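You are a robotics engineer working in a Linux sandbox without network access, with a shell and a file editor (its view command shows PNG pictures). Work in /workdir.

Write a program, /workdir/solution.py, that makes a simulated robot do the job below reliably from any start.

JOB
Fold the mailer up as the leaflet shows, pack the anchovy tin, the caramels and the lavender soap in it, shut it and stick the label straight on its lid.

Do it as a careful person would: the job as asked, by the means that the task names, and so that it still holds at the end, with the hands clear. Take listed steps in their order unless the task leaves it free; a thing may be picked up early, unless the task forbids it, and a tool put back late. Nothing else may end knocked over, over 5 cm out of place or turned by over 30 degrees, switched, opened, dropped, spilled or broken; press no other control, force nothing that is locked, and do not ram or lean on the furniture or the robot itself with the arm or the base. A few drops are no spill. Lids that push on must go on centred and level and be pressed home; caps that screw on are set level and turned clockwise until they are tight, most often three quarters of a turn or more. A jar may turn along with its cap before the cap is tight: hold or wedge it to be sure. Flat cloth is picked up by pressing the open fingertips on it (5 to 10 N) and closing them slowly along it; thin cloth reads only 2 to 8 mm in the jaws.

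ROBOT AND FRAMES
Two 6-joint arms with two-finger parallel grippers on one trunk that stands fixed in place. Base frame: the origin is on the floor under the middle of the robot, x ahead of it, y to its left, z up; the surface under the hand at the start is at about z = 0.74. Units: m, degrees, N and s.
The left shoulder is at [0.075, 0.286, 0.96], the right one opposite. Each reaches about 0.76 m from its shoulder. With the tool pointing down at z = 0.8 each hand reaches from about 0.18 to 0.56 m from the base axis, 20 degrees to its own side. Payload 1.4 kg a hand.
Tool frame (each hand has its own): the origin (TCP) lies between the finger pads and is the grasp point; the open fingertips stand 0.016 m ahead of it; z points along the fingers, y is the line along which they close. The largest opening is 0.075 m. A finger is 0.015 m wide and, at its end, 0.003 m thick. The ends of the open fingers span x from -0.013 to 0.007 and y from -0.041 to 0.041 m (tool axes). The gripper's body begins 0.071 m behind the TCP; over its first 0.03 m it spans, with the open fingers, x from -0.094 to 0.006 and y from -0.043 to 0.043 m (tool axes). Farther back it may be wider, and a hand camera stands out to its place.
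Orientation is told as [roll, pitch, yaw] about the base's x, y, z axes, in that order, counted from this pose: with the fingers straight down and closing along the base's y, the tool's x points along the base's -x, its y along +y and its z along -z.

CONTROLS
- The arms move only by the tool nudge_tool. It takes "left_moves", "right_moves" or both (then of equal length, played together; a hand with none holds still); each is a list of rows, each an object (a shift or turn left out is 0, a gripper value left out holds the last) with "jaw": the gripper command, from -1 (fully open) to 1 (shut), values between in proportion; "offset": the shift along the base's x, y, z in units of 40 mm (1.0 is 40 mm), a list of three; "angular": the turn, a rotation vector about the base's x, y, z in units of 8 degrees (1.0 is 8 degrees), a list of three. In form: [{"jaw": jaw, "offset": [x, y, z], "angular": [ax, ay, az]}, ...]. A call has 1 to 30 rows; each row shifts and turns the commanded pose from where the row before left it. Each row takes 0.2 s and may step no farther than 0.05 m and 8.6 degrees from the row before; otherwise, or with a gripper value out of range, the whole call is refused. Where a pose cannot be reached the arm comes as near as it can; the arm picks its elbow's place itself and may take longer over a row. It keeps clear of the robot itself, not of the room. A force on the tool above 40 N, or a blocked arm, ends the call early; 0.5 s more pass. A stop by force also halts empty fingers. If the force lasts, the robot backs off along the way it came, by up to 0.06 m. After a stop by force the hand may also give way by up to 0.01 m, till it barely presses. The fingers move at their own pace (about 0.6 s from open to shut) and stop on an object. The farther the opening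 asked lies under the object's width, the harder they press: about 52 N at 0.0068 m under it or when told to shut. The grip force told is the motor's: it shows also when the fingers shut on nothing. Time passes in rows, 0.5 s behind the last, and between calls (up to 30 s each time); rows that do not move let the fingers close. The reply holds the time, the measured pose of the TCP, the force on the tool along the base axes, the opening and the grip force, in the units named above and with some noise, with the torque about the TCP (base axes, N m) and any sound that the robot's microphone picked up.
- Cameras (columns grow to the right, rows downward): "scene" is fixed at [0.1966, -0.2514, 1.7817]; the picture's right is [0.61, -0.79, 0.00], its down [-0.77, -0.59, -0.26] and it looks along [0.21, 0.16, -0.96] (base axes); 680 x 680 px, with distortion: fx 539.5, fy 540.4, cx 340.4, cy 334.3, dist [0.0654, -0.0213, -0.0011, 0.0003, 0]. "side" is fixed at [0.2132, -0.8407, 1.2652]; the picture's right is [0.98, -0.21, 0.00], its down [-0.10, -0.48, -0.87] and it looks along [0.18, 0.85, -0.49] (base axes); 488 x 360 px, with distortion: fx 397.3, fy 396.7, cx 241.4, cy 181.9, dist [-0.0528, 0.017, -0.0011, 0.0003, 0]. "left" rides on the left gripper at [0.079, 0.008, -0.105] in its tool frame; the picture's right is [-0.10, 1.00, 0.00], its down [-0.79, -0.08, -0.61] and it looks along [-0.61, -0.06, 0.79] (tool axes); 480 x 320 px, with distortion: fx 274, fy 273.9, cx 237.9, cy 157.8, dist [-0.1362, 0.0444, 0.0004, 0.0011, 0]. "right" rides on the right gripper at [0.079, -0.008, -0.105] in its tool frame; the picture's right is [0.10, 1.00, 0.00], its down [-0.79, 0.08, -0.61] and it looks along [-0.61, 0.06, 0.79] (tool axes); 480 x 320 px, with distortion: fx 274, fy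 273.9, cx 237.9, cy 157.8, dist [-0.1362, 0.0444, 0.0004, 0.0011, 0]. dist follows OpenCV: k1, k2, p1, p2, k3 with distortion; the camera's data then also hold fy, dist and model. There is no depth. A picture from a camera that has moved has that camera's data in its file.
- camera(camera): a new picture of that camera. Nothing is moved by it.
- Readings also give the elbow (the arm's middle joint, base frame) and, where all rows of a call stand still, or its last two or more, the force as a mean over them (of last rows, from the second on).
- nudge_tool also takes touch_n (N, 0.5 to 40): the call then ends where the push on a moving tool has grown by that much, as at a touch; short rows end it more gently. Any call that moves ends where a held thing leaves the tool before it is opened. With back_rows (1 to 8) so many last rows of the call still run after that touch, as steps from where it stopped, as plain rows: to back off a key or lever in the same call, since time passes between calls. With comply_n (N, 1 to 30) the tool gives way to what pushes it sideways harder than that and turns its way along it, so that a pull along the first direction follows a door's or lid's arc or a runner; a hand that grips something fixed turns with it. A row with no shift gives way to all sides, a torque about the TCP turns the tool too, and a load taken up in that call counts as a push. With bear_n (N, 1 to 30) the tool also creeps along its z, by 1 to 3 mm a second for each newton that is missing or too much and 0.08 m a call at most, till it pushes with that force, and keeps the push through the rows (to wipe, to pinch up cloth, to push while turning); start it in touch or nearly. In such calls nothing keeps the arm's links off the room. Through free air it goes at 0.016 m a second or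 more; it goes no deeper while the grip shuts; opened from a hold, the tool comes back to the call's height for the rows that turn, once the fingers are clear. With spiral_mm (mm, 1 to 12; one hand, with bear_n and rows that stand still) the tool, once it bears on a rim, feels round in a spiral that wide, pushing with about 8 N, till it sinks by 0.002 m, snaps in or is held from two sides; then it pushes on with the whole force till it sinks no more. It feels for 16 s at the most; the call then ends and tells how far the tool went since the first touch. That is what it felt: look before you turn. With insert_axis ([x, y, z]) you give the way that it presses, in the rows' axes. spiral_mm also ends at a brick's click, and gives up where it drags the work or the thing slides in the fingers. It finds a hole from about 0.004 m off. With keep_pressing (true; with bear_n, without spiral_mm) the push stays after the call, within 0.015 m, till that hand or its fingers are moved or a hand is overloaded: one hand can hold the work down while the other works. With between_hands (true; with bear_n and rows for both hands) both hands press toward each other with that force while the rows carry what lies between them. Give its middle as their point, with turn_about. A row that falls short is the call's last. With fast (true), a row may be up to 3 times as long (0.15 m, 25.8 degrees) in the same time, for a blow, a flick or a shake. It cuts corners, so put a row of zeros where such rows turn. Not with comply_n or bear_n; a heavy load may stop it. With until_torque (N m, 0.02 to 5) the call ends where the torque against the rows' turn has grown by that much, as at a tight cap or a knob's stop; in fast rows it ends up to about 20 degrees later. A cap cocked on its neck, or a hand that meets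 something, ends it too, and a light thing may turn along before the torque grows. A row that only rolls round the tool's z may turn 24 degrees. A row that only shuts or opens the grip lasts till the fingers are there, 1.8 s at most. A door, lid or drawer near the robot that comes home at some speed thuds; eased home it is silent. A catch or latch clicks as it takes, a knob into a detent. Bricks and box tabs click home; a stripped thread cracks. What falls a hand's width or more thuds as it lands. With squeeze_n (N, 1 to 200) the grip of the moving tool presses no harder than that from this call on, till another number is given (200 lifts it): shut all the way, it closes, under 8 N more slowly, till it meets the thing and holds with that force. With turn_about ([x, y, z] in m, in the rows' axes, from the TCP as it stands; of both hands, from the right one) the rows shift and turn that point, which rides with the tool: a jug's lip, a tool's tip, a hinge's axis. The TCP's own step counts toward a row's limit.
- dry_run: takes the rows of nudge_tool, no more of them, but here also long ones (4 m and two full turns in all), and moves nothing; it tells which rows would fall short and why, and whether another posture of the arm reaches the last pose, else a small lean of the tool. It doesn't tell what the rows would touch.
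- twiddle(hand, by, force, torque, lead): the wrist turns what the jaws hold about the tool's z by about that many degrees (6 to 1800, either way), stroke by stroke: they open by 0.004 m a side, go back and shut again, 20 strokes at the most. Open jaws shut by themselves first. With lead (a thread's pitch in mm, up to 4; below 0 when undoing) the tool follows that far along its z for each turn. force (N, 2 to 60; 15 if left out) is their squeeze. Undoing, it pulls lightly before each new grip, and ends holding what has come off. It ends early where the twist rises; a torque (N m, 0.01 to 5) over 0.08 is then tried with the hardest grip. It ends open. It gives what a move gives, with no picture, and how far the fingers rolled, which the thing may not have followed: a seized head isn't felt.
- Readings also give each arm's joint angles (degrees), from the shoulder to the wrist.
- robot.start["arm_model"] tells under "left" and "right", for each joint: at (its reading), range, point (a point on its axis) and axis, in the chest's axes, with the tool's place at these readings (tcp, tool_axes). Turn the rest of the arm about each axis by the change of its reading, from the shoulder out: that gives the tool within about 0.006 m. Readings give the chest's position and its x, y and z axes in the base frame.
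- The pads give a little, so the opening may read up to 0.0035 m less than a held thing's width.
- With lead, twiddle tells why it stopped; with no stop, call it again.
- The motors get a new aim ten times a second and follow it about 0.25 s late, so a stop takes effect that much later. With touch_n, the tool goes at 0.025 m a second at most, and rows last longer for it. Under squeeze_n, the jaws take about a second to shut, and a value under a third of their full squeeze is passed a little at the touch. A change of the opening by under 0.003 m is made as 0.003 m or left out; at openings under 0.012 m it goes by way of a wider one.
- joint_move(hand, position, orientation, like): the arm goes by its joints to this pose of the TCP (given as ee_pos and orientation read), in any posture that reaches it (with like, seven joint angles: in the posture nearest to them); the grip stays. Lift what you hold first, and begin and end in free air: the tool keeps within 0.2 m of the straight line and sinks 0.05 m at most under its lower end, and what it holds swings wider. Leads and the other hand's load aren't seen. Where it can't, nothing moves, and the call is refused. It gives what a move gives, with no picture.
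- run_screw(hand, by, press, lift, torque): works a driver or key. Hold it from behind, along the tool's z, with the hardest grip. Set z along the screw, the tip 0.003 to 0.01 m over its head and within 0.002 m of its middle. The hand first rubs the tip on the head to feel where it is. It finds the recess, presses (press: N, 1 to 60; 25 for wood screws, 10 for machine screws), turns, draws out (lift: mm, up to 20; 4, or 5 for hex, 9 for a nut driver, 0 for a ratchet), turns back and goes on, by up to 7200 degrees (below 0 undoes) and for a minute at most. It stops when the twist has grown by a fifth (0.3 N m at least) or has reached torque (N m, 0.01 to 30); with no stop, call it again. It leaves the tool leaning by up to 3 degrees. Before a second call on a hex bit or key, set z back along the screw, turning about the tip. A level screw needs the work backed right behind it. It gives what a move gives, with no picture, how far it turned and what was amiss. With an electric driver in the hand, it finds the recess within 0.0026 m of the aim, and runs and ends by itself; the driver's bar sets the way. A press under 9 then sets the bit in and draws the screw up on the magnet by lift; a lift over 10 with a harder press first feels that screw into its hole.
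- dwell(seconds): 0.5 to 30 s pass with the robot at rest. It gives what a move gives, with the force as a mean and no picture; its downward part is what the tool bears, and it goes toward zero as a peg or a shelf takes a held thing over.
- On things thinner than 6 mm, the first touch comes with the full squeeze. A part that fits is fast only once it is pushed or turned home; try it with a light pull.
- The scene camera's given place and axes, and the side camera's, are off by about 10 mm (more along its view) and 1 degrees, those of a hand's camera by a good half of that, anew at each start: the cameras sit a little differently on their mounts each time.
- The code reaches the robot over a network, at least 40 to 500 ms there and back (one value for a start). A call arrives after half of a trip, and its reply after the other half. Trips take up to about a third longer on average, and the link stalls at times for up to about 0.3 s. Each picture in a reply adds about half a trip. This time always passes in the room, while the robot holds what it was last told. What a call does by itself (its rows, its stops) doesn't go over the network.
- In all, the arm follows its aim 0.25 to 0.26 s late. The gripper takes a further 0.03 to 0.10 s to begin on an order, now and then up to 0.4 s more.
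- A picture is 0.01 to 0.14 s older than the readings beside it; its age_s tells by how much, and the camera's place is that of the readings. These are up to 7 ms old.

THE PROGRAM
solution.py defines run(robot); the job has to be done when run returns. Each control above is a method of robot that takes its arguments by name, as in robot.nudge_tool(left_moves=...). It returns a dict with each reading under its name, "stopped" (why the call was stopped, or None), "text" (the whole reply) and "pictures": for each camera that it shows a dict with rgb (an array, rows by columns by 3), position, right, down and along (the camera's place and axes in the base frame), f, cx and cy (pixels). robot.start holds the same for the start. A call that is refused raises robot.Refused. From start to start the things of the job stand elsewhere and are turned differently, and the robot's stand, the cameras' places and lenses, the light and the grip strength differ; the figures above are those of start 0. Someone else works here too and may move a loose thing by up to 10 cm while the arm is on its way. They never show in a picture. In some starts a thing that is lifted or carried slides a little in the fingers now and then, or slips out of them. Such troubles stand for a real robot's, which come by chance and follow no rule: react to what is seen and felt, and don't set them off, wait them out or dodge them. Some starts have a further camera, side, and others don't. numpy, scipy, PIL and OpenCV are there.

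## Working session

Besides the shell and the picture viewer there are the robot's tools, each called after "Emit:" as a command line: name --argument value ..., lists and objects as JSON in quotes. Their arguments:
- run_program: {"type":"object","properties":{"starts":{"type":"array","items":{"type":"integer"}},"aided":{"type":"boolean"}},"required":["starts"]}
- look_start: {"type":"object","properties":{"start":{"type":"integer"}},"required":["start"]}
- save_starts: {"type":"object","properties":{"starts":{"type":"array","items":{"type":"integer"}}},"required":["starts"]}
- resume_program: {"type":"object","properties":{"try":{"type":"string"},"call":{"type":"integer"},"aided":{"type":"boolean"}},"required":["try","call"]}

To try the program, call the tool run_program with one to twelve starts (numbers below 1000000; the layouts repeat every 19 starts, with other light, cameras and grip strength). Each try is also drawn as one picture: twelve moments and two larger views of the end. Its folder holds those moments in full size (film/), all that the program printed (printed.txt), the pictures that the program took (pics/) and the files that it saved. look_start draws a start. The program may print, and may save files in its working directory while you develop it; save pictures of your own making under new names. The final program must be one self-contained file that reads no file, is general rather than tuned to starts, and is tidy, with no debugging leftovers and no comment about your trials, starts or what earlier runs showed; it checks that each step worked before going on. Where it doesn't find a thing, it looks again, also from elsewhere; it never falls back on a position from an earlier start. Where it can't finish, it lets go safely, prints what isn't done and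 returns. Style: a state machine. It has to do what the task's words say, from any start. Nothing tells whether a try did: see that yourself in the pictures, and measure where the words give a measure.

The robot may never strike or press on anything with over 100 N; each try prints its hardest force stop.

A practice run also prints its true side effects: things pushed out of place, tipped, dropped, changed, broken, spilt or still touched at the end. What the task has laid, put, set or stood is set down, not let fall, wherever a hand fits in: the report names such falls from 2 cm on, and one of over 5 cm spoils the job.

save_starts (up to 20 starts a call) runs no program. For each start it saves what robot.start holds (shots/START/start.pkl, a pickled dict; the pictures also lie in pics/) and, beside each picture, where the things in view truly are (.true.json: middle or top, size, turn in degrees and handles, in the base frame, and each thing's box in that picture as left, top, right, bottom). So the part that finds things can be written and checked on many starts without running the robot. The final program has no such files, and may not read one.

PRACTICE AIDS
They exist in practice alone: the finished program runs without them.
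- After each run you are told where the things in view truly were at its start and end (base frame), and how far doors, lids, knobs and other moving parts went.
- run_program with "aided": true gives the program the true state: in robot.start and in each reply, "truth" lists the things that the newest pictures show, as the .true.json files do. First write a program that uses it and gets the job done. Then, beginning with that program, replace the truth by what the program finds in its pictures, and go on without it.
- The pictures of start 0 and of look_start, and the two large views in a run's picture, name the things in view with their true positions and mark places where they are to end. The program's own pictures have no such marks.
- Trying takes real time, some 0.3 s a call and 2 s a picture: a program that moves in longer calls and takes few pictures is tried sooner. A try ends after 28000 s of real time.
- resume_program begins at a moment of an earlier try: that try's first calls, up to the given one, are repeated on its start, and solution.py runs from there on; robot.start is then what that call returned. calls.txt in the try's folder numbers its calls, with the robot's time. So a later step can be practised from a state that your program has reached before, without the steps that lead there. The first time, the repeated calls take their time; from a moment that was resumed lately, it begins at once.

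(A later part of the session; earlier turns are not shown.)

```bash
cd /workdir; cp -r src /tmp/src_103; cat src/g_lid.py
```

```text
# ---------------------------------------------------------------- the lid and the label

LID_TOP = 0.0657
SHUT_LID = {"lid": 91.2, "tuck": 88.0, "left wing": 92.0, "right wing": 92.0}
LABEL_PLACE = frame([0.0, -0.02, LID_TOP])  # as the leaflet shows it from above


def across(tilt, lean=30.0):
    """Axes of the right tool with its jaws across the lid's edge."""
    return aim(0, tilt, 0) @ DOWN @ aim(90, 0, lean)


class Closer(Packer):
    """The moves that shut the mailer and label it."""

    peeled = labelled = False

    def fold_wing(self, hand, fold):
        s, wing, helper = SIDE[hand], hand + " wing", OTHER[hand]
        swings = [(48, -6, -32), (46, -2, -31), (40, 39, -30)]

        def station(a):
            lid = self.angles["lid"] + np.interp(a, [0, 18, 45, 90, 155], [0, 11, 8, 2, -5])
            T = folded({**self.angles, wing: a, "lid": lid})[wing]
            R = sided(hand, *[np.interp(a, [0, 75, 155], k) for k in zip(*swings)])
            return tip_at(place(T, [0.176, s * 0.129, -0.005]), R), T[:3, 2], np.zeros(3)

        self.hold_side(helper, 14, -0.015)
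        self.approach(hand, shifted(station(self.angles[wing] - 18)[0], [0, 0.04 * s, 0.01]), 0.12, SHUT)
        self.go(hand, station(self.angles[wing] - 18)[0], step=0.012, rest=1, free=True)
        self.hands.settle(hand)
        force = self.swing(hand, wing, fold, station, 2.0, most=4.5, step=10, gain=100)
        self.set_crease(hand, wing, station, min(force, 1.5))
        self.leave(hand, -0.012 * station(self.angles[wing])[1], 0.06)
        self.let_go(helper)

    def crease_tuck(self, fold):
        """Pinch the tuck flap and turn it forward about its crease, while the lid is bent back."""
        def pinched(lid, tuck, depth=0.25):
            T = folded({**self.angles, "lid": lid, "tuck": tuck})["tuck"]
            return tip_at(place(T, [depth, 0.0, CARD / 2]), across(self.angles["back"] - 90 + lid + tuck, 34))

        def bend(*stops):
            for last, stop in zip(stops, stops[1:]):
                marks = np.linspace(last, stop, 7)[1:]
                self.angles.update(lid=stop[0], tuck=stop[1])
                self.follow({"right": [pinched(*m[:2]) for m in marks]}, pushes={"right": [m[2] * AHEAD for m in marks]})
                self.trace(f"bent {stop}", "right")

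        self.hold_side("left", 14, -0.015)
        self.approach("right", shifted(pinched(self.angles["lid"], self.angles["tuck"], 0.257), -0.1 * LEFT), 0.15, jaws_at(0.04))
        lid, tuck = self.angles["lid"], self.angles["tuck"]
        self.go("right", pinched(lid, tuck), step=0.012, rest=1, free=True)
        self.hands.settle("right")
        self.hands.grip("right", SHUT, squeeze_n=30)
        self.trace(f"pinched {self.hands['right'].opening}", "right")
        bend((lid, tuck, 0), *[stop for stop in ((-3, 28, 2.2), (-10, 66, 3.0)) if stop[1] > tuck + 10], (-22, fold, 3.4))
        self.hands.call("dwell", seconds=8)
        self.folds["tuck"] = fold
        bend((-22, fold, 3.4), (-8, 78, 1.2), (2, 58, -0.5))
        self.hands.grip("right", jaws_at(0.03), squeeze_n=200)
        self.go("right", pinched(0, 58, 0.305), step=0.015)
        self.let_go("left")

    def shut_lid(self, tuck):
        """Lead the open right fingertips, one on the tuck flap and one behind the lid.

        The flap is bent no farther than it takes to get it in: its spring holds the lid shut.
        """
        # For each stop: the angles of the lid and the flap; how far (mm) from their crease the one tip lies on the
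        # flap, and the other down the lid and off it; and the push (N) down the lid and into it.
        stops = [[0, 44, 38, -26, 16, 0, 0], [2, 63, 36, -14, 16, 1.2, 0], [6, 80, 35, -2, 14, 2.8, -0.3], [9, 96, 34, 12, 7, 3.7, -0.5],
                 [12, tuck - 8, 34, 22, 0, 4, -0.3], [30, tuck - 6, 34, 24, 0, 3.6, 2.0], [45, tuck - 5, 34, 26, 0, 2.8, 2.2],
                 [56, tuck, 34, 27, 0, 2.5, 2.2], [69, tuck, 33, 27, 0, 2, 2.4], [73, 75, 27, 26, 0, 0.5, 3],
                 [81, 25, 22, 25, 0, 0, 3.5], [91, -8, 22, 24, 0, 0, 7]]

        def station(stop):
            panels = folded({**self.angles, "lid": stop[0], "tuck": stop[1]})
            lead = place(panels["tuck"], [0.2368 + stop[2] / 1000, 0.015, 0])
            trail = place(panels["lid"], [0.2368 - stop[3] / 1000, 0.015, -stop[4] / 1000])
            R = across(np.degrees(np.arctan2(trail[2] - lead[2], trail[0] - lead[0])))
            return tip_at((lead + trail) / 2, R), jaws_at(length(lead - trail)), panels["lid"][:3, :3] @ [-stop[5], 0, stop[6]]

        if self.angles["lid"] > 70:
            stops[:-2] = [[60, *stops[-2][1:5], 0, 0]]
        elif self.angles["lid"] > 20:
            stops = [[max(stop[0], self.angles["lid"]), *stop[1:]] for stop in stops]
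        first, jaw, _ = station(stops[0])
        self.approach("right", first, 0.205, jaw)
        self.hands.settle("right")
        for last, stop in zip(stops, stops[1:]):
            poses, jaws, pushes = zip(*[station(k) for k in np.linspace(last, stop, 5)[1:]])
            self.angles.update(lid=stop[0], tuck=max(stop[1], 90))
            self.follow({"right": poses}, {"right": jaws}, {"right": pushes}, squeeze_n=20)
            self.trace(f"forked {stop[:5]} {self.hands['right'].opening}", "right")
        for force in (7, 13, 19):
            self.press("right", -force * UP, 4)
            proud = self.hands["right"].tip[2] - place(self.hands["right"].goal, TIP)[2]
            self.trace(f"pressed {force}", "right")
            if proud < 0.006:
                self.hands.call("dwell", seconds=15)
                self.square |= set(SHUT_LID)
                self.angles.update(SHUT_LID)
                break
        self.let_go("right", 0.05)

    def check_lid(self):
        """The pictures don't tell a shut lid from one that is nearly shut, but they do show one that has sprung open."""
        self.measure(("lid",), 0, 96)
        if self.angles["lid"] < 70:
            self.square -= set(SHUT_LID)
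        else:
            self.angles.update(SHUT_LID)

    def at_feeder(self, tilt, lean):
        """Poses before the free end of the label, on the way to it, on it, and as it comes off."""
        return [self.sight.pose("feeder") @ tip_at([x, 0, z], across(tilt + more, lean))
                for x, z, more in ((-0.075, 0.078, 0), (-0.06, 0.076, 0), (-0.032, 0.073, 0), (-0.034, 0.095, 0), (-0.03, 0.125, 0), (-0.03, 0.165, 5))]

    def label_grip(self):
        """The tilt and the lean with which the right hand has room at the feeder."""
        if not self.peeled:
            router = Router(self.hands, "right", self.solids("feeder", *GOODS), 0.03)
            self.pinch = max(((tilt, lean) for tilt in (50, 45, 56, 40, 35) for lean in (-15, -30, 0, -45, 15)),
                             key=lambda way: min(0.015, router.room(self.at_feeder(*way)).min()))
        return self.pinch

    @property
    def peeling(self):
        """The poses at the feeder that are yet to come."""
        return [] if self.peeled else self.at_feeder(*self.pinch)[:3]

    def peel_label(self, tilt, lean):
        """Pinch the free end of the label and draw it off the feeder."""
        aimed = self.at_feeder(tilt, lean)[0]
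        self.travel("right", aimed, 0.11, jaws_at(0.03))
        self.take_views(["right", "scene"])
        seen, poses = self.locate("feeder", 0.001), self.at_feeder(tilt, lean)
        if not seen or length((poses[0] - aimed)[:3, 3]) > 0.012:
            raise Moved("the label feeder has moved")
        self.hands.go("right", *poses[1:3], step=0.006, rest=1, free=True)
        self.hands.settle("right")
        self.hands.grip("right", SHUT, squeeze_n=20)
        self.trace(f"pinched {self.hands['right'].opening}", "right")
        self.hands.go("right", *poses[3:], step=0.005, rest=1)
        self.take_views()
        left = agreement(self.fit(["feeder"], {})[2], "feeder")[1]
        self.trace(f"peeled {left}", "right")
        self.expect(left < 0.5, "the label has stayed on the feeder")
        self.peeled = True
        self.loads["right"] = place(inverse(tip_at([0, 0, 0], across(90, lean))), [[x, y, 0] for x in (0.03, 0.07) for y in (-0.04, 0.04)])

    def lay_label(self, lean):
        """Set the far edge of the label on the lid, and lower the rest about it."""
        def arc(a):
            return LABEL_PLACE @ tip_at([0.041 - 0.073 * np.cos(np.radians(a)), 0, 0.073 * np.sin(np.radians(a))], across(55, lean))

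        self.approach("right", shifted(arc(42), 0.025 * UP), 0.16)
        self.go("right", shifted(arc(42), 0.008 * UP), step=0.008, rest=1, free=True)
        self.hands.settle("right")
        self.follow({"right": [arc(a) for a in np.linspace(42, 22, 8)]}, rest=1)
        self.follow({"right": [arc(a) for a in np.linspace(22, 3, 8)]}, pushes={"right": -1.5 * UP}, rest=1)
        self.loads.pop("right", None)
        self.go("right", shifted(arc(3), [0.004, 0, 0.006]), step=0.002, jaw=jaws_at(0.014), squeeze_n=200, rest=2)
        self.go("right", shifted(arc(3), [-0.012, 0, 0.008]), step=0.002, rest=2)
        self.go("right", shifted(arc(3), [-0.035, 0, 0.012]), step=0.003, rest=2)
        self.go("right", LABEL_PLACE @ tip_at([-0.06, 0, 0.06], across(35, max(lean, -20))), rest=1, free=True)

    def dab_label(self, where=LABEL_PLACE):
        """Press the label on all over with the open fingertips, from its far edge to its near one."""
        def at(x, z):
            return where @ tip_at([x, 0, z], aim(0, 12, 0), SPINE)

        self.approach("right", at(0.036, 0.03), 0.11, jaws_at(0.022))
        for opening in (0.022, 0.066):
            self.go("right", at(0.036, 0.012), jaw=jaws_at(opening), rest=2)
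            for x in np.linspace(0.039, -0.041, 8):
                self.follow({"right": [at(x, z) for z in (0.008, 0.003, 0, 0, 0, 0, 0.002, 0.008)]},
                            pushes={"right": [-force * UP for force in (0, 0, 3, 8, 8, 8, 0, 0)]})
        self.go("right", at(-0.041, 0.055))

    def find_label(self):
        """The local pose of the label, if it lies on the lid."""
        self.look(0.006)
        self.sight.suppose("label", self.box @ shifted(LABEL_PLACE, 0.001 * UP))
        where = inverse(self.box) @ self.sight.pose("label") if self.locate("label", 0.004) else None
        del self.sight.heights["label"]
        return where if where is not None and length(where[:2, 3]) < 0.06 else None

    def stick_label(self, tilt, lean):
        self.stand_aside("left")
        if not self.peeled:
            self.peel_label(tilt, lean)
        where = None if "right" in self.loads else self.find_label()
        if where is None:
            self.lay_label(lean)
            where = self.find_label()
        self.dab_label(LABEL_PLACE if where is None else frame([*where[:2, 3], LID_TOP], rz(wrap(heading(where), 90))))
        self.park("right")
        self.expect(self.find_label() is not None, "the label isn't on the lid")
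        self.labelled = True
```

```bash
cd /workdir; for s in 23 19 76 38 42 45 56; do echo "=== $s"; awk '/== shut the lid/{f=1} f' runs/103_start$s/trace.txt | cut -c1-220 | tail -40; done
```

```text
=== 23
  [1881] SEE mailer  387 -11 y16.0 err -16 1 -0.0 LI=90(86) RI=90(86) 0.2s
  [1883] room l 93
  [1886] room r 82
  [1887] rooms [21.2]
  [1887] == stick the label on (50, -45)
  [1893] locate mailer 285 0.86
  [1893] SEE mailer  387 -10 y15.9 err -16 2 -0.1 LI=90(86) RI=90(86) 0.2s
  [1893] locate label 125 0.02
  [1893] search label 0.53
  [1893] locate label 120 0.24
  [1893] SEE label UNSEEN 393 -30 y15.9 err 65 104 175.9 0.5s
  [1894] room r 44
  [1898] locate mailer 129 0.92
  [1898] SEE mailer  387 -12 y15.9 err -16 -0 -0.1 LI=90(86) RI=90(86) 0.2s
  [1913] locate mailer 181 0.91
  [1913] SEE mailer  375 -9 y23.1 err -28 3 7.1 LI=90(86) RI=90(86) 0.2s
  [1913] locate label 100 0.00
  [1913] search label 0.46
  [1913] locate label 66 0.12
  [1913] SEE label UNSEEN 383 -27 y23.1 err 55 107 -176.9 0.5s
  [1914] room r 33
  [1918] locate mailer 85 0.89
  [1918] SEE mailer  374 -7 y23.0 err -29 5 7.0 LI=90(86) RI=90(86) 0.1s
  [1939] room r 69
  [1944] locate mailer 258 0.84
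  [1944] SEE mailer  375 -8 y23.0 err -28 4 7.0 LI=90(86) RI=90(86) 0.3s
  [1944] locate label 105 0.01
  [1944] search label 0.45
  [1944] locate label 109 0.06
  [1944] SEE label UNSEEN 383 -26 y23.0 err 55 108 -177.0 0.5s
  !! the label isn't on the lid ['drive', 'advance', 'working', 'stick_label', 'expect']
While working: the label isn't on the lid
  [1949] room l 83
  [1954] locate mailer 295 0.86
  [1954] SEE mailer  375 -8 y23.0 err -28 4 7.0 LI=90(86) RI=90(86) 0.3s
  [1954] locate mailer 295 0.86
  [1954] SEE mailer  375 -8 y23.0 err -28 4 7.0 LI=90(86) RI=90(86) 0.3s
--- snapshot at call 1954
END arranging 1954 4557s 22:29 BW=91 FW=89 LBE=90? LFE=90? LIW=86 LLW=89 LOW=90 LWT=94 L=91 RBE=90? RFE=90? RIW=86 RLW=89 ROW=90 RWT=94 TF=88 | 403 -12 741 y16 t0
cpu 216s mem 313MB
=== 19
  [1827] SEE mailer  380 -10 y18.2 err -22 4 1.2 0.2s
  [1829] room l 79
  [1832] room r 92
  [1833] rooms [22.]
  [1833] == stick the label on (40, -45)
  [1839] locate mailer 295 0.81
  [1839] SEE mailer  380 -10 y18.2 err -22 4 1.2 0.2s
  [1839] locate label 108 0.05
  [1839] search label 0.87
  [1839] locate label 124 0.64
  [1839] SEE label  445 -39 y14.6 err -23 4 91.6 0.4s
  [1840] room r 45
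  [1844] locate mailer 133 0.85
  [1844] SEE mailer  380 -11 y18.4 err -22 3 1.4 0.1s
  [1858] locate mailer 231 0.76
  [1858] SEE mailer  364 -9 y25.0 err -38 5 8.0 0.2s
  [1858] locate label 106 0.02
  [1858] search label 0.75
  [1858] locate label 123 0.59
  [1858] SEE label  432 -29 y20.9 err -23 5 90.9 0.5s
  [1859] room r 34
  [1863] locate mailer 71 0.80
  [1863] SEE mailer  364 -9 y25.0 err -38 5 8.0 0.1s
  [1883] room r 76
  [1888] locate mailer 269 0.83
  [1888] SEE mailer  364 -9 y25.0 err -38 5 8.0 0.2s
  [1888] locate label 84 0.02
  [1888] search label 0.64
  [1888] locate label 129 0.28
  [1888] SEE label UNSEEN 372 -27 y25.0 err -82 7 95.0 0.5s
  !! the label isn't on the lid ['drive', 'advance', 'working', 'stick_label', 'expect']
While working: the label isn't on the lid
  [1893] room l 64
  [1898] locate mailer 303 0.85
  [1898] SEE mailer  364 -9 y24.9 err -38 5 7.9 0.3s
  [1898] locate mailer 302 0.85
  [1898] SEE mailer  364 -9 y24.9 err -38 5 7.9 0.3s
--- snapshot at call 1898
END arranging 1898 5018s 22:36 BW=91 FW=89 LBE=90? LFE=90? LIW=86 LLW=89 LOW=90 LWT=93 L=91 RBE=90? RFE=90? RIW=87 RLW=93 ROW=90 RWT=93 TF=88 | 402 -14 741 y17 t0
cpu 163s mem 257MB
=== 76
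  [1450] hold l 36 of 54 [-6.8 64.1 81.1] room [15.1 43.1 69.5]
  [1451] room l 18
  [1455] locate mailer 127 0.25
  [1455] search mailer 0.54
  [1455] locate mailer 127 0.25
  [1455] SEE mailer UNSEEN 351 -24 y25.7 err -21 3 0.7 L=91(78) T=88(53) LI=90(85) 0.8s
  [1457] lags [ -9.2  -3.5 -12.6  -5.3]
  [1458] lags [-4.6  0.2 -7.1 -2.3]
  [1459] lags [-4.1 -0.1 -6.6 -2.3]
  [1462] locate mailer 79 0.34
  [1462] search mailer 0.58
  [1462] locate mailer 98 0.36
  [1462] SEE mailer UNSEEN 374 -13 y14.7 err -33 -1 0.7 L=91(87) LI=90(85) 0.5s
  [1468] locate mailer 207 0.37
  [1468] search mailer 0.78
  [1468] locate mailer 208 0.37
  [1468] SEE mailer UNSEEN 374 -13 y14.7 err -32 -1 0.7 L=91(70) T=88(52) LI=90(85) 1.3s
  !! the mailer can't be seen ['advance', 'arranging', 'arrange', 'slide', 'expect']
While arranging: the mailer can't be seen
  [1473] room r 86
  [1475] room l 72
  [1480] locate mailer 333 0.72
  [1480] search mailer 1.02
  [1480] locate mailer 333 0.72
  [1480] SEE mailer  386 -9 y15.2 err -20 3 1.2 L=91(58) T=88(52) LI=90(85) 1.7s
  [1480] locate mailer 333 0.71
  [1480] search mailer 1.02
  [1480] locate mailer 333 0.72
  [1480] SEE mailer  386 -9 y15.2 err -20 3 1.2 L=91(58) T=88(52) LI=90(85) 1.6s
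  [1480] locate mailer 246 0.05
  [1480] search mailer 1.02
  [1480] locate mailer 238 0.05
  [1480] SEE mailer UNSEEN 374 -13 y14.7 err -32 -1 0.7 L=91(58) T=88(52) LI=90(85) 1.5s
  [1480] locate mailer 246 0.05
  [1480] search mailer 1.02
  [1480] locate mailer 238 0.05
  [1480] SEE mailer UNSEEN 374 -13 y14.7 err -32 -1 0.7 L=91(58) T=88(52) LI=90(85) 1.6s
--- snapshot at call 1480
END arranging 1480 3668s 22:14 BW=91? FW=91? LBE=90? LFE=90? LIW=85 LLW=91 LOW=90 LWT=94 L=58? RBE=90? RFE=90? RIW=87 RLW=91 ROW=90 RWT=93 TF=52 | 406 -12 741 y14 t0
cpu 178s mem 270MB
=== 38
  [1221] SEE mailer  386 -8 y13.7 err -19 4 0.7 LI=90(86) 0.1s
  [1227] locate mailer 245 0.93
  [1227] SEE mailer  386 -8 y13.8 err -19 4 0.8 LI=90(86) 0.2s
  [1229] room l 82
  [1232] room r 93
  [1233] rooms [22.]
  [1233] == stick the label on (40, -45)
  [1236] room r 15
  [1239] locate feeder 58 0.90
  [1239] SEE feeder  455 -352 y22.6 err -14 5 0.6 0.0s
  [1244] pinched 0.0005 r [ -42.7 -357.1   89.2] miss [ -3.5   2.  -16.2] felt [ 3.3 -4.2 -6.5]
  [1249] peeled 0.07368421052631578 r [ -44.3 -353.6  163.3] miss [ 0.1 -1.2  1.7] felt [ 1.5 -2.1 -1.7]
  [1250] room r 24
  [1254] locate mailer 122 0.98
  [1254] SEE mailer  385 -9 y13.8 err -20 3 0.8 LI=90(86) 0.1s
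  [1269] locate mailer 228 0.90
  [1269] SEE mailer  366 -11 y23.0 err -39 1 10.0 LI=90(86) 0.2s
  [1269] locate label 110 0.20
  [1269] search label 0.57
  [1269] locate label 107 0.34
  [1269] SEE label UNSEEN 374 -30 y23.0 err 5 -1 -7.0 0.4s
  [1270] room r 34
  [1274] locate mailer 68 0.84
  [1274] SEE mailer  365 -12 y23.2 err -40 0 10.2 LI=90(86) 0.1s
  [1294] room r 74
  [1299] locate mailer 217 0.80
  [1299] SEE mailer  366 -11 y23.1 err -39 1 10.1 LI=90(86) 0.2s
  [1299] locate label 82 0.35
  [1299] search label 0.90
  [1299] locate label 69 0.90
  [1299] SEE label  417 -37 y14.9 err -18 3 0.9 0.4s
  [1300] room l 62
  [1305] locate mailer 256 0.84
  [1305] SEE mailer  366 -11 y23.0 err -39 1 10.0 LI=90(86) 0.2s
  [1305] locate mailer 256 0.84
  [1305] SEE mailer  366 -11 y23.0 err -39 1 10.0 LI=90(86) 0.2s
--- snapshot at call 1305
The mailer is folded, packed, shut and labelled.
END None 1305 2986s 22:03 BW=91 FW=89 LBE=90? LFE=90? LIW=86 LLW=93 LOW=90 LWT=93 L=91 RBE=90? RFE=90? RIW=86 RLW=89 ROW=90 RWT=93 TF=88 | 405 -12 741 y13 t0
cpu 114s mem 261MB
=== 42
  [1394] room r 85
  [1399] locate mailer 257 0.95
  [1399] SEE mailer  410 -71 y3.6 err -14 1 -0.4 L=91(91) T=88(88) LW=92(89) LI=90(86) 0.2s
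  [1399] locate mailer 257 0.96
  [1399] SEE mailer  410 -71 y3.6 err -14 1 -0.4 LI=90(86) 0.2s
  [1399] scan lid 91 96 1
--- snapshot at call 1399
  [1399] rooms [17.9]
  [1399] == stick the label on (50, -45)
  [1402] room r 18
  [1405] locate feeder 58 0.93
  [1405] SEE feeder  373 -261 y5.7 err -16 3 -1.3 0.0s
  [1410] pinched 0.0005 r [ -78.3 -190.5   85.6] miss [ -2.3   1.6 -12.6] felt [ 0.1 -2.  -4.5]
  [1415] peeled 0.09375 r [ -77.4 -188.9  164.9] miss [-1.1  0.   0.1] felt [-1.9  0.7  0.4]
  [1416] room r 22
  [1420] locate mailer 102 0.96
  [1420] SEE mailer  409 -72 y3.7 err -15 -0 -0.3 LI=90(86) 0.1s
  [1434] locate mailer 179 0.88
  [1434] SEE mailer  391 -67 y11.6 err -33 5 7.6 LI=90(86) 0.2s
  [1434] locate label 105 0.29
  [1434] search label 0.54
  [1434] locate label 75 0.13
  [1434] SEE label UNSEEN 395 -86 y11.6 err 7 -1 -5.4 0.5s
  [1435] room r 34
  [1439] locate mailer 48 0.83
  [1439] SEE mailer  390 -66 y11.6 err -34 6 7.6 LI=90(86) 0.1s
  [1460] room r 86
  [1465] locate mailer 156 0.87
  [1465] SEE mailer  391 -67 y11.7 err -33 5 7.7 LI=90(86) 0.2s
  [1465] locate label 77 0.83
  [1465] SEE label  408 -102 y2.7 err -16 2 0.7 0.1s
  [1466] room l 99
  [1471] locate mailer 227 0.90
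  [1471] SEE mailer  391 -66 y11.8 err -33 6 7.8 LI=90(86) 0.2s
  [1471] locate mailer 227 0.90
  [1471] SEE mailer  391 -66 y11.8 err -33 6 7.8 LI=90(86) 0.2s
--- snapshot at call 1471
The mailer is folded, packed, shut and labelled.
END None 1471 3435s 22:10 BW=91 FW=89 LBE=90? LFE=90? LIW=86 LLW=89 LOW=90 LWT=94 L=91 RBE=90? RFE=90? RIW=86 RLW=90 ROW=90 RWT=93 TF=88 | 424 -72 741 y4 t0
cpu 165s mem 310MB
=== 45
  [1542] locate mailer 250 0.94
  [1542] SEE mailer  408 -2 y19.0 err -8 -3 -1.0 0.2s
  [1544] room l 88
  [1547] room r 93
  [1548] rooms [19.5]
  [1548] == stick the label on (50, -45)
  [1551] room r 19
  [1554] locate feeder 60 0.93
  [1554] SEE feeder  417 -225 y18.4 err -11 -3 -0.6 0.1s
  [1559] pinched 0.0008 r [ -95.9 -214.6   86.8] miss [ -0.4   1.7 -13.8] felt [-0.4 -0.6 -3.4]
  [1564] peeled 0.0 r [ -92.5 -212.5  165.9] miss [-1.7 -0.4 -0.9] felt [0.1 0.2 0.2]
  [1565] room r 25
  [1569] locate mailer 152 0.88
  [1569] SEE mailer  409 -4 y19.1 err -7 -5 -0.9 0.1s
  [1584] locate mailer 215 0.23
  [1584] search mailer 0.97
  [1584] locate mailer 202 0.95
  [1584] SEE mailer  387 -8 y29.3 err -8 -4 -0.7 1.4s
  [1584] locate label 110 0.13
  [1584] search label 0.43
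  [1584] SEE label UNSEEN 396 -25 y29.3 err 14 -7 -5.7 0.5s
  [1585] room r 27
  [1589] locate mailer 84 0.90
  [1589] SEE mailer  387 -8 y29.1 err -8 -4 -0.9 0.1s
  [1609] room r 91
  [1614] locate mailer 268 0.84
  [1614] SEE mailer  386 -8 y29.0 err -8 -4 -1.0 0.2s
  [1614] locate label 114 0.30
  [1614] search label 0.76
  [1614] locate label 105 0.72
  [1614] SEE label  416 -17 y48.0 err -9 -4 -1.0 0.4s
  [1615] room l 90
  [1620] locate mailer 311 0.86
  [1620] SEE mailer  386 -8 y29.0 err -8 -4 -1.0 0.2s
  [1620] locate mailer 311 0.86
  [1620] SEE mailer  386 -8 y29.0 err -8 -4 -1.0 0.2s
--- snapshot at call 1620
The mailer is folded, packed, shut and labelled.
END None 1620 3631s 22:13 BW=91 FW=89 LBE=90? LFE=90? LIW=86 LLW=92 LOW=90 LWT=93 L=91 RBE=90? RFE=90? RIW=87 RLW=91 ROW=90 RWT=93 TF=88 | 394 -4 741 y30 t0
cpu 208s mem 264MB
=== 56
  [1325] SEE mailer  393 -59 y4.7 err -31 5 0.7 RW=92(98) 0.2s
  [1325] scan lid 91 84 -6
--- snapshot at call 1325
  [1325] rooms [18.4]
  [1325] == stick the label on (45, -45)
  [1328] room r 17
  [1331] locate feeder 58 0.93
  [1331] SEE feeder  372 -254 y15.4 err -30 6 0.4 0.1s
  [1335] pinched 0.0004 r [ -64.8 -199.6   86.7] miss [ -3.2   1.  -13.7] felt [-0.5 -2.  -5.4]
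  [1340] peeled 0.04054054054054054 r [ -65.4 -197.2  165.5] miss [-0.7 -1.1 -0.5] felt [ 0.7 -0.4 -0.1]
  [1341] room r 14
  [1345] locate mailer 137 0.95
  [1345] SEE mailer  393 -60 y4.8 err -31 4 0.8 RW=92(98) 0.1s
  [1359] locate mailer 214 0.89
  [1359] SEE mailer  373 -55 y13.2 err -51 9 9.2 RW=92(98) 0.2s
  [1359] locate label 107 0.30
  [1359] search label 0.52
  [1359] locate label 58 0.21
  [1359] SEE label UNSEEN 378 -74 y13.2 err -8 -5 -8.8 0.4s
  [1360] room r 34
  [1364] locate mailer 79 0.86
  [1364] SEE mailer  373 -54 y13.1 err -51 10 9.1 RW=92(98) 0.1s
  [1384] room r 87
  [1389] locate mailer 276 0.66
  [1389] search mailer 0.98
  [1389] locate mailer 276 0.66
  [1389] SEE mailer  373 -55 y13.3 err -51 9 9.3 RW=92(98) 1.1s
  [1389] locate label 120 0.34
  [1389] search label 0.69
  [1389] locate label 102 0.59
  [1389] SEE label  428 -62 y59.5 err -32 6 0.5 0.4s
  [1390] room l 80
  [1395] locate mailer 319 0.73
  [1395] SEE mailer  373 -55 y13.3 err -51 9 9.3 0.2s
  [1395] locate mailer 319 0.73
  [1395] SEE mailer  373 -55 y13.3 err -51 9 9.3 0.2s
--- snapshot at call 1395
The mailer is folded, packed, shut and labelled.
END None 1395 3233s 22:07 BW=91 FW=89 LBE=90? LFE=90? LIW=86 LLW=90 LOW=90 LWT=93 L=91 RBE=90? RFE=90? RIW=86 RLW=98? ROW=90 RWT=93 TF=88 | 424 -64 741 y4 t0
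cpu 130s mem 258MB
```

```bash
cd /workdir; grep -H "== stick" runs/09[5-9]*/trace.txt runs/103*/trace.txt | awk '{print $1,$(NF-1),$NF}' | sed 's/runs\///;s/\/trace.txt://' | uniq | column -c 200; diff /tmp/src_099/g_lid.py src/g_lid.py; cat src/c_room.py
```

```text
192a193
>         self.stand_aside("left")


# ---------------------------------------------------------------- keeping clear

def arm_balls():
    """Balls that cover an arm: link, place, radius and which way the ball goes with the jaws."""
    balls = [(0, x, 0, 0.007, 0.05, 0) for x in (-0.2, -0.165, -0.125, -0.085, -0.045)]
    balls += [(0, -0.25, 0, -0.044, 0.066, 0), (1, -0.036, 0, 0.027, 0.047, 0), (1, 0.07, 0, -0.067, 0.031, 0),
              (1, 0.103, 0, -0.069, 0.025, 0), (1, 0.045, 0, -0.03, 0.035, 0), (1, 0.03, 0, -0.04, 0.03, 0), (1, 0.04, 0, -0.074, 0.033, 0),
              (2, 0, 0, -0.03, 0.03, 0), (3, -0.044, 0, -0.14, 0.031, 0), (3, -0.044, 0, -0.11, 0.031, 0),
              (3, 0.088, 0, -0.115, 0.025, 0), (3, 0.04, 0, -0.125, 0.012, 0)]
    pairs = [(1, 0, 0.012, 0, 0.033, 0), (3, -0.1, 0.034, -0.099, 0.013, 0), (3, -0.085, 0.035, -0.105, 0.016, 0),
             (3, -0.044, 0.04, -0.1, 0.014, 0)]
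    pairs += [(3, x, y, -0.086, 0.015, 0) for x in (-0.08, -0.056, -0.032, -0.009) for y in (0.01, 0.029)]
    for z, thick in ((-0.06, 0.024), (-0.045, 0.017), (-0.03, 0.011), (-0.018, 0.008), (-0.008, 0.006), (0.002, 0.0045), (0.01, 0.0035)):
        r = max(thick / 2, 0.003)
        back = np.interp(z, [-0.058, -0.03, 0.016], [-0.094, -0.047, -0.005]) + 1.3 * r
        count = int((0.007 - back) / max(1.5 * r, 0.008)) + 2
        pairs += [(3, x, thick - r, z, r, 1) for x in np.linspace(0.007 - r, min(back, 0.007 - r), count)]
    return np.array(balls + pairs + [(k, x, -y, z, r, -j) for k, x, y, z, r, j in pairs])


BALLS = arm_balls()
RADII = BALLS[:, 4]


def balls_at(arm, q, opening, balls=BALLS):
    """The middles of an arm's balls; q and the opening may be stacks."""
    T, points, axes = arm.chain(q)
    pitch, top, roll = axes[..., 3, :], SIDE[arm.name] * axes[..., 4, :], -SIDE[arm.name] * axes[..., 5, :]
    fore = unit(points[..., 3, :] - points[..., 2, :])
    fore = fore * np.cos(0.24) + np.cross(pitch, fore) * np.sin(0.24)
    links = [np.stack([fore, pitch, np.cross(fore, pitch), points[..., 3, :]], -2),
             np.stack([top, pitch, np.cross(top, pitch), points[..., 3, :]], -2),
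             np.stack([top, np.cross(roll, top), roll, points[..., 5, :]], -2), np.swapaxes(T[..., :3, :], -1, -2)]
    local = np.c_[balls[:, 1:4], np.ones(len(balls))]
    middles = np.empty(q.shape[:-1] + (len(balls), 3))
    for k, link in enumerate(links):
        middles[..., balls[:, 0] == k, :] = local[balls[:, 0] == k] @ link
    return place(arm.foot(arm.errors), middles + balls[:, 5:6] * (np.asarray(opening)[..., None] / 2 * T[..., :3, 1])[..., None, :])


class Slab:
    """A convex outline with a thickness, standing on the x-y plane of a pose."""

    def __init__(self, pose, outline, thickness):
        outline = cv2.convexHull(np.float32(outline))[:, 0].astype(float)
        sides = unit(np.roll(outline, -1, 0) - outline)
        normals = np.c_[sides[:, 1], -sides[:, 0]]
        normals = np.vstack([normals, unit(normals + np.roll(normals, 1, 0))])
        planes = np.c_[normals, 0 * normals[:, 0], -(normals * np.vstack([outline, outline])).sum(1)]
        self.planes = np.vstack([[0, 0, 1, -thickness / 2], planes]) @ inverse(pose)
        self.half = thickness / 2

    def distance(self, points):
        """How far points lie outside the slab; below zero inside it."""
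        off = self.planes[:, :3] @ points.reshape(-1, 3).T + self.planes[:, 3:]
        beside, above = off[1:].max(0), abs(off[0]) - self.half
        outside = np.hypot(np.maximum(beside, 0), np.maximum(above, 0))
        return (outside + np.minimum(np.maximum(beside, above), 0)).reshape(points.shape[:-1])


def off_robot(arm, points):
    """How far points lie from the robot's trunk and shoulders, as told by the foot of an arm."""
    x, y, z = np.moveaxis(place(inverse(arm.foot(arm.errors)), points), -1, 0)
    ahead, above = x - 0.16, abs(z - 0.8275) - 0.0375
    trunk = np.hypot(np.maximum(ahead, 0), np.maximum(above, 0)) + np.minimum(np.maximum(ahead, above), 0)
    return np.minimum(trunk, np.sqrt((x - 0.065) ** 2 + (abs(y) - 0.3) ** 2 + np.maximum(z - 0.96, 0) ** 2) - 0.055)


def between(balls, radii, others, other_radii):
    """The least room between two sets of balls, or stacks of sets."""
    squares = (balls ** 2).sum(-1)[..., None] + (others ** 2).sum(-1)[..., None, :] - 2 * balls @ np.swapaxes(others, -1, -2)
    return (np.sqrt(np.maximum(squares, 0)) - radii[:, None] - other_radii).min((-1, -2))


class Router:
    """Finds ways for one arm between slabs, the table, the robot and the other arm."""

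    def __init__(self, hands, hand, slabs, opening, load=None):
        self.arm, self.slabs, self.opening, self.load = hands[hand], slabs, opening, load
        other = hands[OTHER[hand]]
        self.other = balls_at(other, other.posture(other.goal), other.opening)

    def room(self, poses):
        """The least room (m) that is left at each pose."""
        poses = np.asarray(poses)
        q = self.arm.posture(poses)
        balls, radii = balls_at(self.arm, q, self.opening), RADII
        rooms = [self.arm.slack(q), (off_robot(self.arm, balls) - radii).min(-1) - 0.008,
                 between(balls, radii, self.other, radii) - 0.008,
                 (balls[..., 2] - radii + np.where(BALLS[:, 5] == 0, -0.004, 0.03)).min(-1) - TABLE]
        if self.load is not None:
            balls, radii = np.concatenate([balls, place(poses, self.load)], -2), np.r_[radii, [0.009] * len(self.load)]
        return np.min(rooms + [(slab.distance(balls) - radii).min(-1) for slab in self.slabs], 0)

    def route(self, goal, margin=0.02):
        """Poses that lead to the goal."""
        start, s = self.arm.goal, SIDE[self.arm.name]
        first, last = self.room([start, goal])
        if last < -0.01:
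            raise Trouble(f"the {self.arm.name} hand has no room at {np.round(goal[:3, 3], 3)}")
        ends = np.array([np.r_[place(T, TIP), attitude(T[:3, :3])] for T in (start, goal)])
        home = np.array([0.3, s * 0.28, TABLE + 0.14, 0, 12, 0])
        ways = [[], [np.r_[home[:3], ends[1, 3:]]], [np.r_[home[:3], ends[0, 3:]]], [home], list(ends + [0, 0, 0.05, 0, 0, 0])]
        chance = np.random.default_rng(0)
        for k in range(200):
            count = 1 if k < 70 else 2
            middles = [ends[0] + (ends[1] - ends[0]) * (j + chance.uniform(0.1, 0.9)) / count for j in range(count)]
            ways.append([m + [-0.02, s * 0.04, 0.04, 0, 5, 0] + chance.normal(0, [0.05, 0.08, 0.04, 30, 12, 12]) for m in middles])
        best, most = None, -0.025
        for way in ways:
            poses = [tip_at(v[:3], aim(*v[3:])) for v in way] + [goal]
            path = np.array([T for A, B in zip([start] + poses, poses) for T in line(A, B, 0.022, 8.0)])
            due = np.minimum(margin, np.minimum(*[room - 0.003 + 0.15 * length(place(path, TIP) - end[:3])
                                                  for room, end in zip((first, last), ends)]))
            spare = (self.room(path) - due).min()
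            if spare > most and self.arm.slack(self.arm.posture(path)).min() > min(first, last, 0.002) - 0.002:
                best, most = poses, spare
            if most >= -0.001:
                break
        if best is None:
            raise Trouble(f"the {self.arm.name} hand finds no way to {np.round(goal[:3, 3], 3)}")
        return bestbash: column: command not found
```

```bash
cd /workdir; grep -H "== stick" runs/09[5-9]*/trace.txt runs/103*/trace.txt | awk '{print $1,$(NF-1),$NF}' | sed 's/runs\///;s/\/trace.txt://' | uniq | paste - - - - -; cat src/d_base.py
```

```text
095_start0 (35, -45)	095_start11 (50, 0)	095_start2 (50, -15)	095_start3 (50, -15)	095_start8 (50, -15)
095_start9 (50, -15)	098_start1 (50, -15)	098_start12 (50, 0)	098_start16 (50, -15)	098_start18 (40, -45)
098_start3 (50, -15)	098_start7 (50, -45)	098_start7 (50, -30)	099_start19 (35, -45)	099_start20 (50, -15)
099_start21 (50, -15)	099_start25 (50, -15)	099_start27 (50, -15)	099_start30 (50, 0)	099_start32 (50, -15)
099_start33 (50, -15)	099_start34 (50, -15)	099_start36 (50, -15)	103_start19 (40, -45)	103_start23 (50, -45)
103_start24 (50, -30)	103_start33 (50, -15)	103_start38 (40, -45)	103_start39 (50, -15)	103_start42 (50, -45)
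103_start45 (50, -45)	103_start48 (50, -15)	103_start56 (45, -45)	103_start76 (40, -45)	


# ---------------------------------------------------------------- looking and getting about

AHEAD, LEFT = np.array([1.0, 0.0, 0.0]), np.array([0.0, 1.0, 0.0])
SPINE = np.array([0.007, 0.0, 0.016])  # the end of the fingers' straight edge
AREAS = {"mailer": (0.18, 0.62, -0.3, 0.38), "feeder": (0.25, 0.8, -0.65, 0.2), "leaflet": (0.5, 0.95, -0.4, 0.5),
         **{name: (0.15, 0.8, -0.62, 0.68) for name in GOODS}}
YAWS = {"mailer": np.arange(0, 360, 6), "feeder": np.arange(-70, 71, 10), "leaflet": np.arange(-32, 33, 4),
        **{name: np.arange(0, 180, 15) for name in GOODS}}


class Moved(Trouble):
    """A thing is no longer where the hand set out for."""


def jaws_at(opening):
    return 1 - 2 * opening / 0.075


def sided(hand, yaw, ahead, leftward):
    """Tool axes as given for work on the left side, mirrored for the right."""
    return aim(SIDE[hand] * yaw, ahead, SIDE[hand] * leftward)


def agreement(marks, name):
    """How many marks of a thing or a panel the pictures should show, and the share of them that they do."""
    agreed = [ok for *owners, ok in marks if name in owners]
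    return len(agreed), sum(agreed) / max(len(agreed), 1)


class Worker:
    """Looks at the things and moves the hands among them. Poses called local are in the mailer's frame."""

    def __init__(self, hands):
        self.hands, self.sight = hands, Sight(hands)
        self.angles, self.square = dict.fromkeys(CREASES, 0.0), set()
        self.loads, self.edges, self.views, self.marks = {}, [], [], []

    @property
    def box(self):
        return self.sight.pose("mailer")

    def expect(self, condition, otherwise):
        if not condition:
            raise Trouble(otherwise)

    def trace(self, text, hand=None, tip=TIP):
        pass

    # ------------------------------------------------------------ looking

    def take_views(self, cameras=None):
        """New pictures; a hand that presses on something is bent, and takes none."""
        self.views = [self.sight.view(c) for c in cameras or self.sight.cameras if c not in HANDS or length(self.hands[c].push) < 5]

    def tell_creases(self):
        self.sight.state[STATE["creases"]] = np.radians([self.angles[c] for c in CREASES])

    def fit(self, things, slack):
        """Fit to the newest pictures; slack holds the creases that are in more doubt than usual."""
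        self.tell_creases()
        return self.sight.fit(self.views, things, [0.5 if c in self.square else slack.get(c, 2.0 if self.angles[c] else 0.7) for c in CREASES])

    def search(self, thing, near=False):
        """Search the newest pictures for a thing: near its last place, or all over."""
        area, yaws, height = AREAS.get(thing), YAWS.get(thing), TABLE
        if near:
            x, y, height = self.sight.pose(thing)[:3, 3]
            area = (x - 0.14, x + 0.14, y - 0.14, y + 0.14)
            yaws = heading(self.sight.pose(thing)) + np.arange(-60, 61, 6) if thing in ("mailer", "label") else yaws
        self.tell_creases()
        pose, match = self.sight.find(self.views, thing, area, yaws, height, self.edges)
        self.trace(f"search {thing} {match:.2f}")
        return pose if match > (0.2 if thing == "leaflet" else 0.5 if thing in GOODS else 0.45) else None

    def locate(self, thing, stirred=0.0, slack={}, anywhere=False):
        """Measure a thing in the newest pictures, where it may have shifted by so much.

        Gives the share of its edges that agree, or 0 if it wasn't seen. A good whose edges glint is taken as it was found.
        """
        sight, tries = self.sight, []
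        for searching in (False, True):
            kept, known = (sight.state.copy(), sight.doubt.copy(), dict(sight.heights)), thing in sight.heights
            pose = self.search(thing, known and not anywhere) if searching else sight.pose(thing) if known else None
            if pose is not None:
                shift = 0.012 if searching else stirred
                sight.suppose(thing, pose, shift, shift * (300 if thing == "mailer" else 700))
                state, doubt, marks = self.fit([thing], slack)
                count, share = agreement(marks, thing)
                self.trace(f"locate {thing} {count} {share:.2f}")
                if count >= 8:
                    tries.append((share - 0.1 * searching, pose, state, doubt, marks))
                if searching and thing in GOODS:
                    tries.append((0.46, pose, sight.state.copy(), sight.doubt.copy(), []))
            sight.state, sight.doubt, sight.heights = kept
            if tries and tries[-1][0] > 0.72:
                break
        share, pose, state, doubt, self.marks = max(tries, key=lambda t: t[0], default=(0,) * 5)
        if share < 0.45:
            return 0.0
        sight.heights[thing] = pose[2, 3]
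        sight.accept(state, doubt)
        if thing == "mailer":
            for crease, angle in zip(CREASES, np.degrees(state[STATE["creases"]])):
                if crease not in self.square and (self.angles[crease] or crease in slack):
                    self.angles[crease] = angle
        return share

    def look(self, stirred=0.003, slack={}, cameras=None):
        """Look at the mailer. Tells whether it was seen."""
        self.take_views(cameras)
        return self.locate("mailer", stirred, slack)

    def measure(self, creases, low, high):
        """Find in the newest pictures how far some creases, which bend alike, are folded."""
        self.tell_creases()
        step, expected = 4.0 / len(creases), self.angles[creases[0]]
        angles = np.arange(low, high + 1.0, step) + 1e-3
        moving = "floor" if creases[0] == self.sight.root else creases[0]
        best = angles[(self.sight.scan(self.views, creases, angles, step, moving) - 0.04 * abs(angles - expected)).argmax()]
        new, old = self.sight.scan(self.views, creases, [best, expected], step, "floor")
        self.trace(f"scan {creases[0]} {expected:.0f} {best:.0f} {new - old:.0f}")
        if new - old > 0.05 * abs(best - expected):
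            self.angles.update(dict.fromkeys(creases, best))

    def check(self, ranges, stirred=0.003):
        """Look at the mailer after work on some creases; ranges tells for each group how far it may be folded now."""
        self.take_views()
        return self.assess(ranges, stirred)

    def assess(self, ranges, stirred):
        """Measure the creases that were worked on, and any other whose panel isn't where it should be."""
        ranges = {group: span for group, span in ranges.items() if group[0] not in self.square}
        worked, before = [crease for group in ranges for crease in group], dict(self.angles)
        seen = self.locate("mailer", stirred, dict.fromkeys(worked, 6.0))
        for group, span in ranges.items():
            self.measure(group, *span)
        seen = self.locate("mailer", 0.001 if seen else stirred, dict.fromkeys(worked, 2.5))
        if not seen:
            self.angles.update(before)
        counts = {c: agreement(self.marks, c) for c in CREASES if seen and c not in worked and c not in self.square
                  and not ("ear" in c and self.angles[c.split()[0] + " outer"] > 35)}
        strays = [crease for crease, (count, share) in counts.items() if count >= 10 and share < 0.45]
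        for crease in strays:
            self.measure((crease,), -20 * ("ear" in crease), 116)
        return self.locate("mailer", 0.001, dict.fromkeys(strays, 2.5)) if strays else seen

    def reassess(self, ranges):
        """Look at the mailer after a mishap: till its sides are up, it may lie on its floor or on its back."""
        sight, outcomes = self.sight, []
        self.take_views()
        for root in ("floor", "back") if 3 < max(self.angles["back"], 90 * (("back",) in ranges)) else ("floor",):
            kept = sight.state.copy(), sight.doubt.copy(), dict(self.angles)
            sight.root = root
            outcomes.append((self.assess(ranges, 0.008) + 0.03 * (root == "floor"), root, sight.state, sight.doubt, self.angles))
            sight.state, sight.doubt, self.angles = kept
            if outcomes[0][0] > 0.85:
                break
        share, sight.root, state, doubt, self.angles = max(outcomes, key=lambda outcome: outcome[0])
        sight.accept(state, doubt)
        return share > 0.4

    # ------------------------------------------------------------ getting about

    def solid(self, thing):
        """A slab that covers a thing other than the mailer."""
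        pose = self.sight.pose(thing)
        if thing == "feeder":
            return Slab(pose, np.vstack([FEEDER, LABEL]), FEEDER_TOP + 0.002)
        if thing == "leaflet":
            return Slab(pose @ LEAFLET @ frame(-0.05 * UP), rectangle(0.3, 0.425) + [0.148, 0], 0.05)
        return Slab(pose, rectangle(*GOODS[thing]["size"][:2]), GOODS[thing]["size"][2])

    def solids(self, *but):
        return [self.solid(thing) for thing in self.sight.heights if thing not in ("mailer", "label") + but]

    def panels(self):
        """The local pose of each panel."""
        poses = folded(self.angles)
        return {name: inverse(poses[self.sight.root]) @ poses[name] for name in PANELS}

    def outline(self):
        """Local points along the edges of the panels."""
        panels = self.panels()
        return np.vstack([place(panels[p.name], np.vstack([p.corners, p.marks[1::3, :3]])) for p in PARTS if p.thing == "mailer"])

    def router(self, hand, jaw=None, but=()):
        opening = self.hands[hand].opening if jaw is None else 0.075 * (1 - jaw) / 2
        raised = [Slab(self.box @ T, PANELS[name][3], CARD) for name, T in self.panels().items() if abs(T[2, 2] - 1) + abs(T[2, 3]) > 0.003]
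        return Router(self.hands, hand, raised + self.solids(*but), opening, self.loads.get(hand))

    def rise(self, hand, height):
        """Lift a hand to a height: straight up, or where its arm is stretched, toward the shoulder."""
        arm = self.hands[hand]
        lift, inward = TABLE + height - place(arm.goal, TIP)[2], unit((arm.points[0] - arm.goal[:3, 3]) * [1, 1, 0])
        if lift > 0.002:
            ends = [shifted(arm.goal, lift * (UP + share * inward)) for share in (0, 0.3, 0.7)]
            self.hands.go(hand, max(ends, key=lambda T: min(arm.slack(arm.posture(T)), 0.0)))

    def travel(self, hand, pose, height, jaw=None):
        """To a pose, by way of a height over the table."""
        self.rise(hand, min(height, 0.1))
        self.hands.anchor(hand)
        router, fall = self.router(hand, jaw), max(0.0, TABLE + height - place(pose, TIP)[2])
        ways = [way * fall * share for share in (1, 0.5) for way in (UP, UP / 2 + pose[:3, 2] / min(2 * pose[2, 2], -1), pose[:3, 2] / min(pose[2, 2], -0.5))]
        above = max((shifted(pose, way) for way in ways), key=lambda T: min(0.012, router.room(line(pose, T, 0.02)).min()))
        self.trace(f"room {hand[0]} {router.room(line(pose, above, 0.02) + [pose]).min() * 1e3:.0f}")
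        self.hands.go(hand, *router.route(above), pose, jaw=jaw, rest=1, free=True)

    def reach(self, hand, local, height, jaw=None):
        self.travel(hand, self.box @ local, height, jaw)

    def approach(self, hand, local, height, jaw=None):
        """Travel to a local pose, and make sure there that the mailer has stayed."""
        aimed = self.box @ local
        self.reach(hand, local, height, jaw)
        seen = self.look(cameras=["scene", *HANDS]) or self.look(0.01)
        if not seen or length((self.box @ local - aimed)[:3, 3]) > 0.012:
            raise Moved("the mailer has moved")
        if length(gap(self.box @ local, self.hands[hand].goal)[:3]) > 0.0015:
            self.go(hand, local, step=0.004, rest=1, free=True)

    def park(self, hand):
        """Wait beside the mailer, with the camera on it."""
        x, y = self.box[:2, 3]
        pose = tip_at([max(x - 0.07, 0.29), y + SIDE[hand] * 0.25, TABLE + 0.16], sided(hand, -25, 8, -14))
        if length(gap(pose, self.hands[hand].goal)) > 0.04:
            self.travel(hand, pose, 0.12)

    def go(self, hand, *poses, push=None, **options):
        """Straight lines through local poses, with a local push."""
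        self.hands.go(hand, *[self.box @ T for T in poses], push=None if push is None else self.box[:3, :3] @ push, **options)

    def follow(self, paths, jaws=None, pushes={}, **options):
        """Paths of local poses, with local pushes."""
        self.hands.follow({h: [self.box @ T for T in path] for h, path in paths.items()}, jaws,
                          pushes={h: np.asarray(p) @ self.box[:3, :3].T for h, p in pushes.items()}, **options)

    def press(self, hand, push, rows=3):
        self.hands.press(hand, self.box[:3, :3] @ push, rows)

    def take_along(self, hands, shifts):
        """Move a thing on which these hands press over the table, by a stack of ever greater shifts."""
        arms = {h: self.hands[h] for h in hands}
        paths = {h: shifts @ tip_at(place(arm.pose, arm.contact), arm.goal[:3, :3], arm.contact) for h, arm in arms.items()}
        drags = {h: 2 * unit(np.gradient(place(paths[h], arm.contact), axis=0) + 1e-9) for h, arm in arms.items()}
        self.hands.follow(paths, pushes={h: drags[h] - 4 * UP for h in arms}, rest=2)
        for _ in range(3):
            lags = [(place(arm.goal, arm.contact) - place(arm.pose, arm.contact)) * [1, 1, 0] for arm in arms.values()]
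            self.trace(f"lags {np.array(lags)[:, :2].ravel() * 1e3}")
            if max(map(length, lags)) < 0.003:
                break
            for arm, lag in zip(arms.values(), lags):
                arm.push = 2 * lag / max(length(lag), 0.004) - 4 * UP
            self.hands.send({h: [arm.correct()] * 3 for h, arm in arms.items()})

    def lift_off(self, hands):
        arms = {h: self.hands[h] for h in hands}
        self.hands.follow({h: [arm.goal] * 2 for h, arm in arms.items()}, pushes=dict.fromkeys(arms, -3 * UP))
        self.hands.follow({h: line(arm.goal, shifted(arm.goal, 0.025 * UP), 0.008) for h, arm in arms.items()})
        for arm in arms.values():
            arm.contact = TIP

    # ------------------------------------------------------------ the survey

    def stand_aside(self, hand, x=0.28, y=0.5):
        pose = tip_at([x, SIDE[hand] * y, TABLE + 0.23], sided(hand, 0, 0, 0))
        self.hands.anchor(hand)
        jaw = None if hand in self.loads else OPEN
        self.hands.go(hand, *self.router(hand, jaw).route(pose), jaw=jaw, rest=1, free=True)

    def calibrate(self, hand):
        """Look at the blank from many sides, which tells the errors of the arm and of its camera."""
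        views, mount = [], self.sight.view(hand).mount
        for swing in ((0, 0, 0), (-40, 22, 5), (-95, 8, -12), (-55, -6, -38), (0, 25, -20), (35, 8, -48), (85, 0, -35), (50, -10, -15)):
            R, router = sided(hand, *swing), self.router(hand, OPEN)
            ray = R @ unit([-0.42, 0, 1])
            target = place(self.box, [0.05, 0, 0])
            poses = [tip_at(target + shift - far * ray, R, mount[:3, 3]) for far in (0.3, 0.35)
                     for shift in np.array([(x, SIDE[hand] * y, 0) for y in (0, 0.06, 0.12) for x in (0, -0.05, 0.05, -0.1)])]
            poses = [T for T, room in zip(poses, router.room(poses)) if room > 0.025 and place(T, TIP)[2] > TABLE + 0.115]
            if poses:
                self.hands.go(hand, *router.route(poses[0]), rest=1, free=True)
                self.look(cameras=[hand], stirred=0.0001)
                views += self.views
        self.expect(len(views) > 3, f"the {hand} hand can't look at the blank")
        self.sight.find_fingertips(hand, views)

    def seek(self, things):
        """Find things, from one place after another till all are found."""
        for x, y in ((0.28, 0.5), (0.26, 0.34), (0.24, 0.57), (0.37, 0.24)):
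            for hand in sorted(HANDS, key=lambda h: -SIDE[h] * self.hands[h].tip[1]):
                self.stand_aside(hand, x, y)
            self.take_views()
            self.edges = max(self.edges, self.sight.table_edges(self.views[0]), key=len)
            if "leaflet" in things and self.search("leaflet") is not None:
                self.sight.suppose("leaflet", self.search("leaflet"))
            things = [t for t in things if not (t in self.sight.heights if t == "leaflet" else self.locate(t, 0.004, anywhere=True))]
            if not things:
                return
        self.expect(things == ["leaflet"], f"not found: {', '.join(things)}")

    def survey(self):
        self.hands.limber()
        self.seek(["mailer"])
        for hand in HANDS:
            self.calibrate(hand)
            self.stand_aside(hand)
        self.seek(["mailer", "feeder", "leaflet", *GOODS])
```

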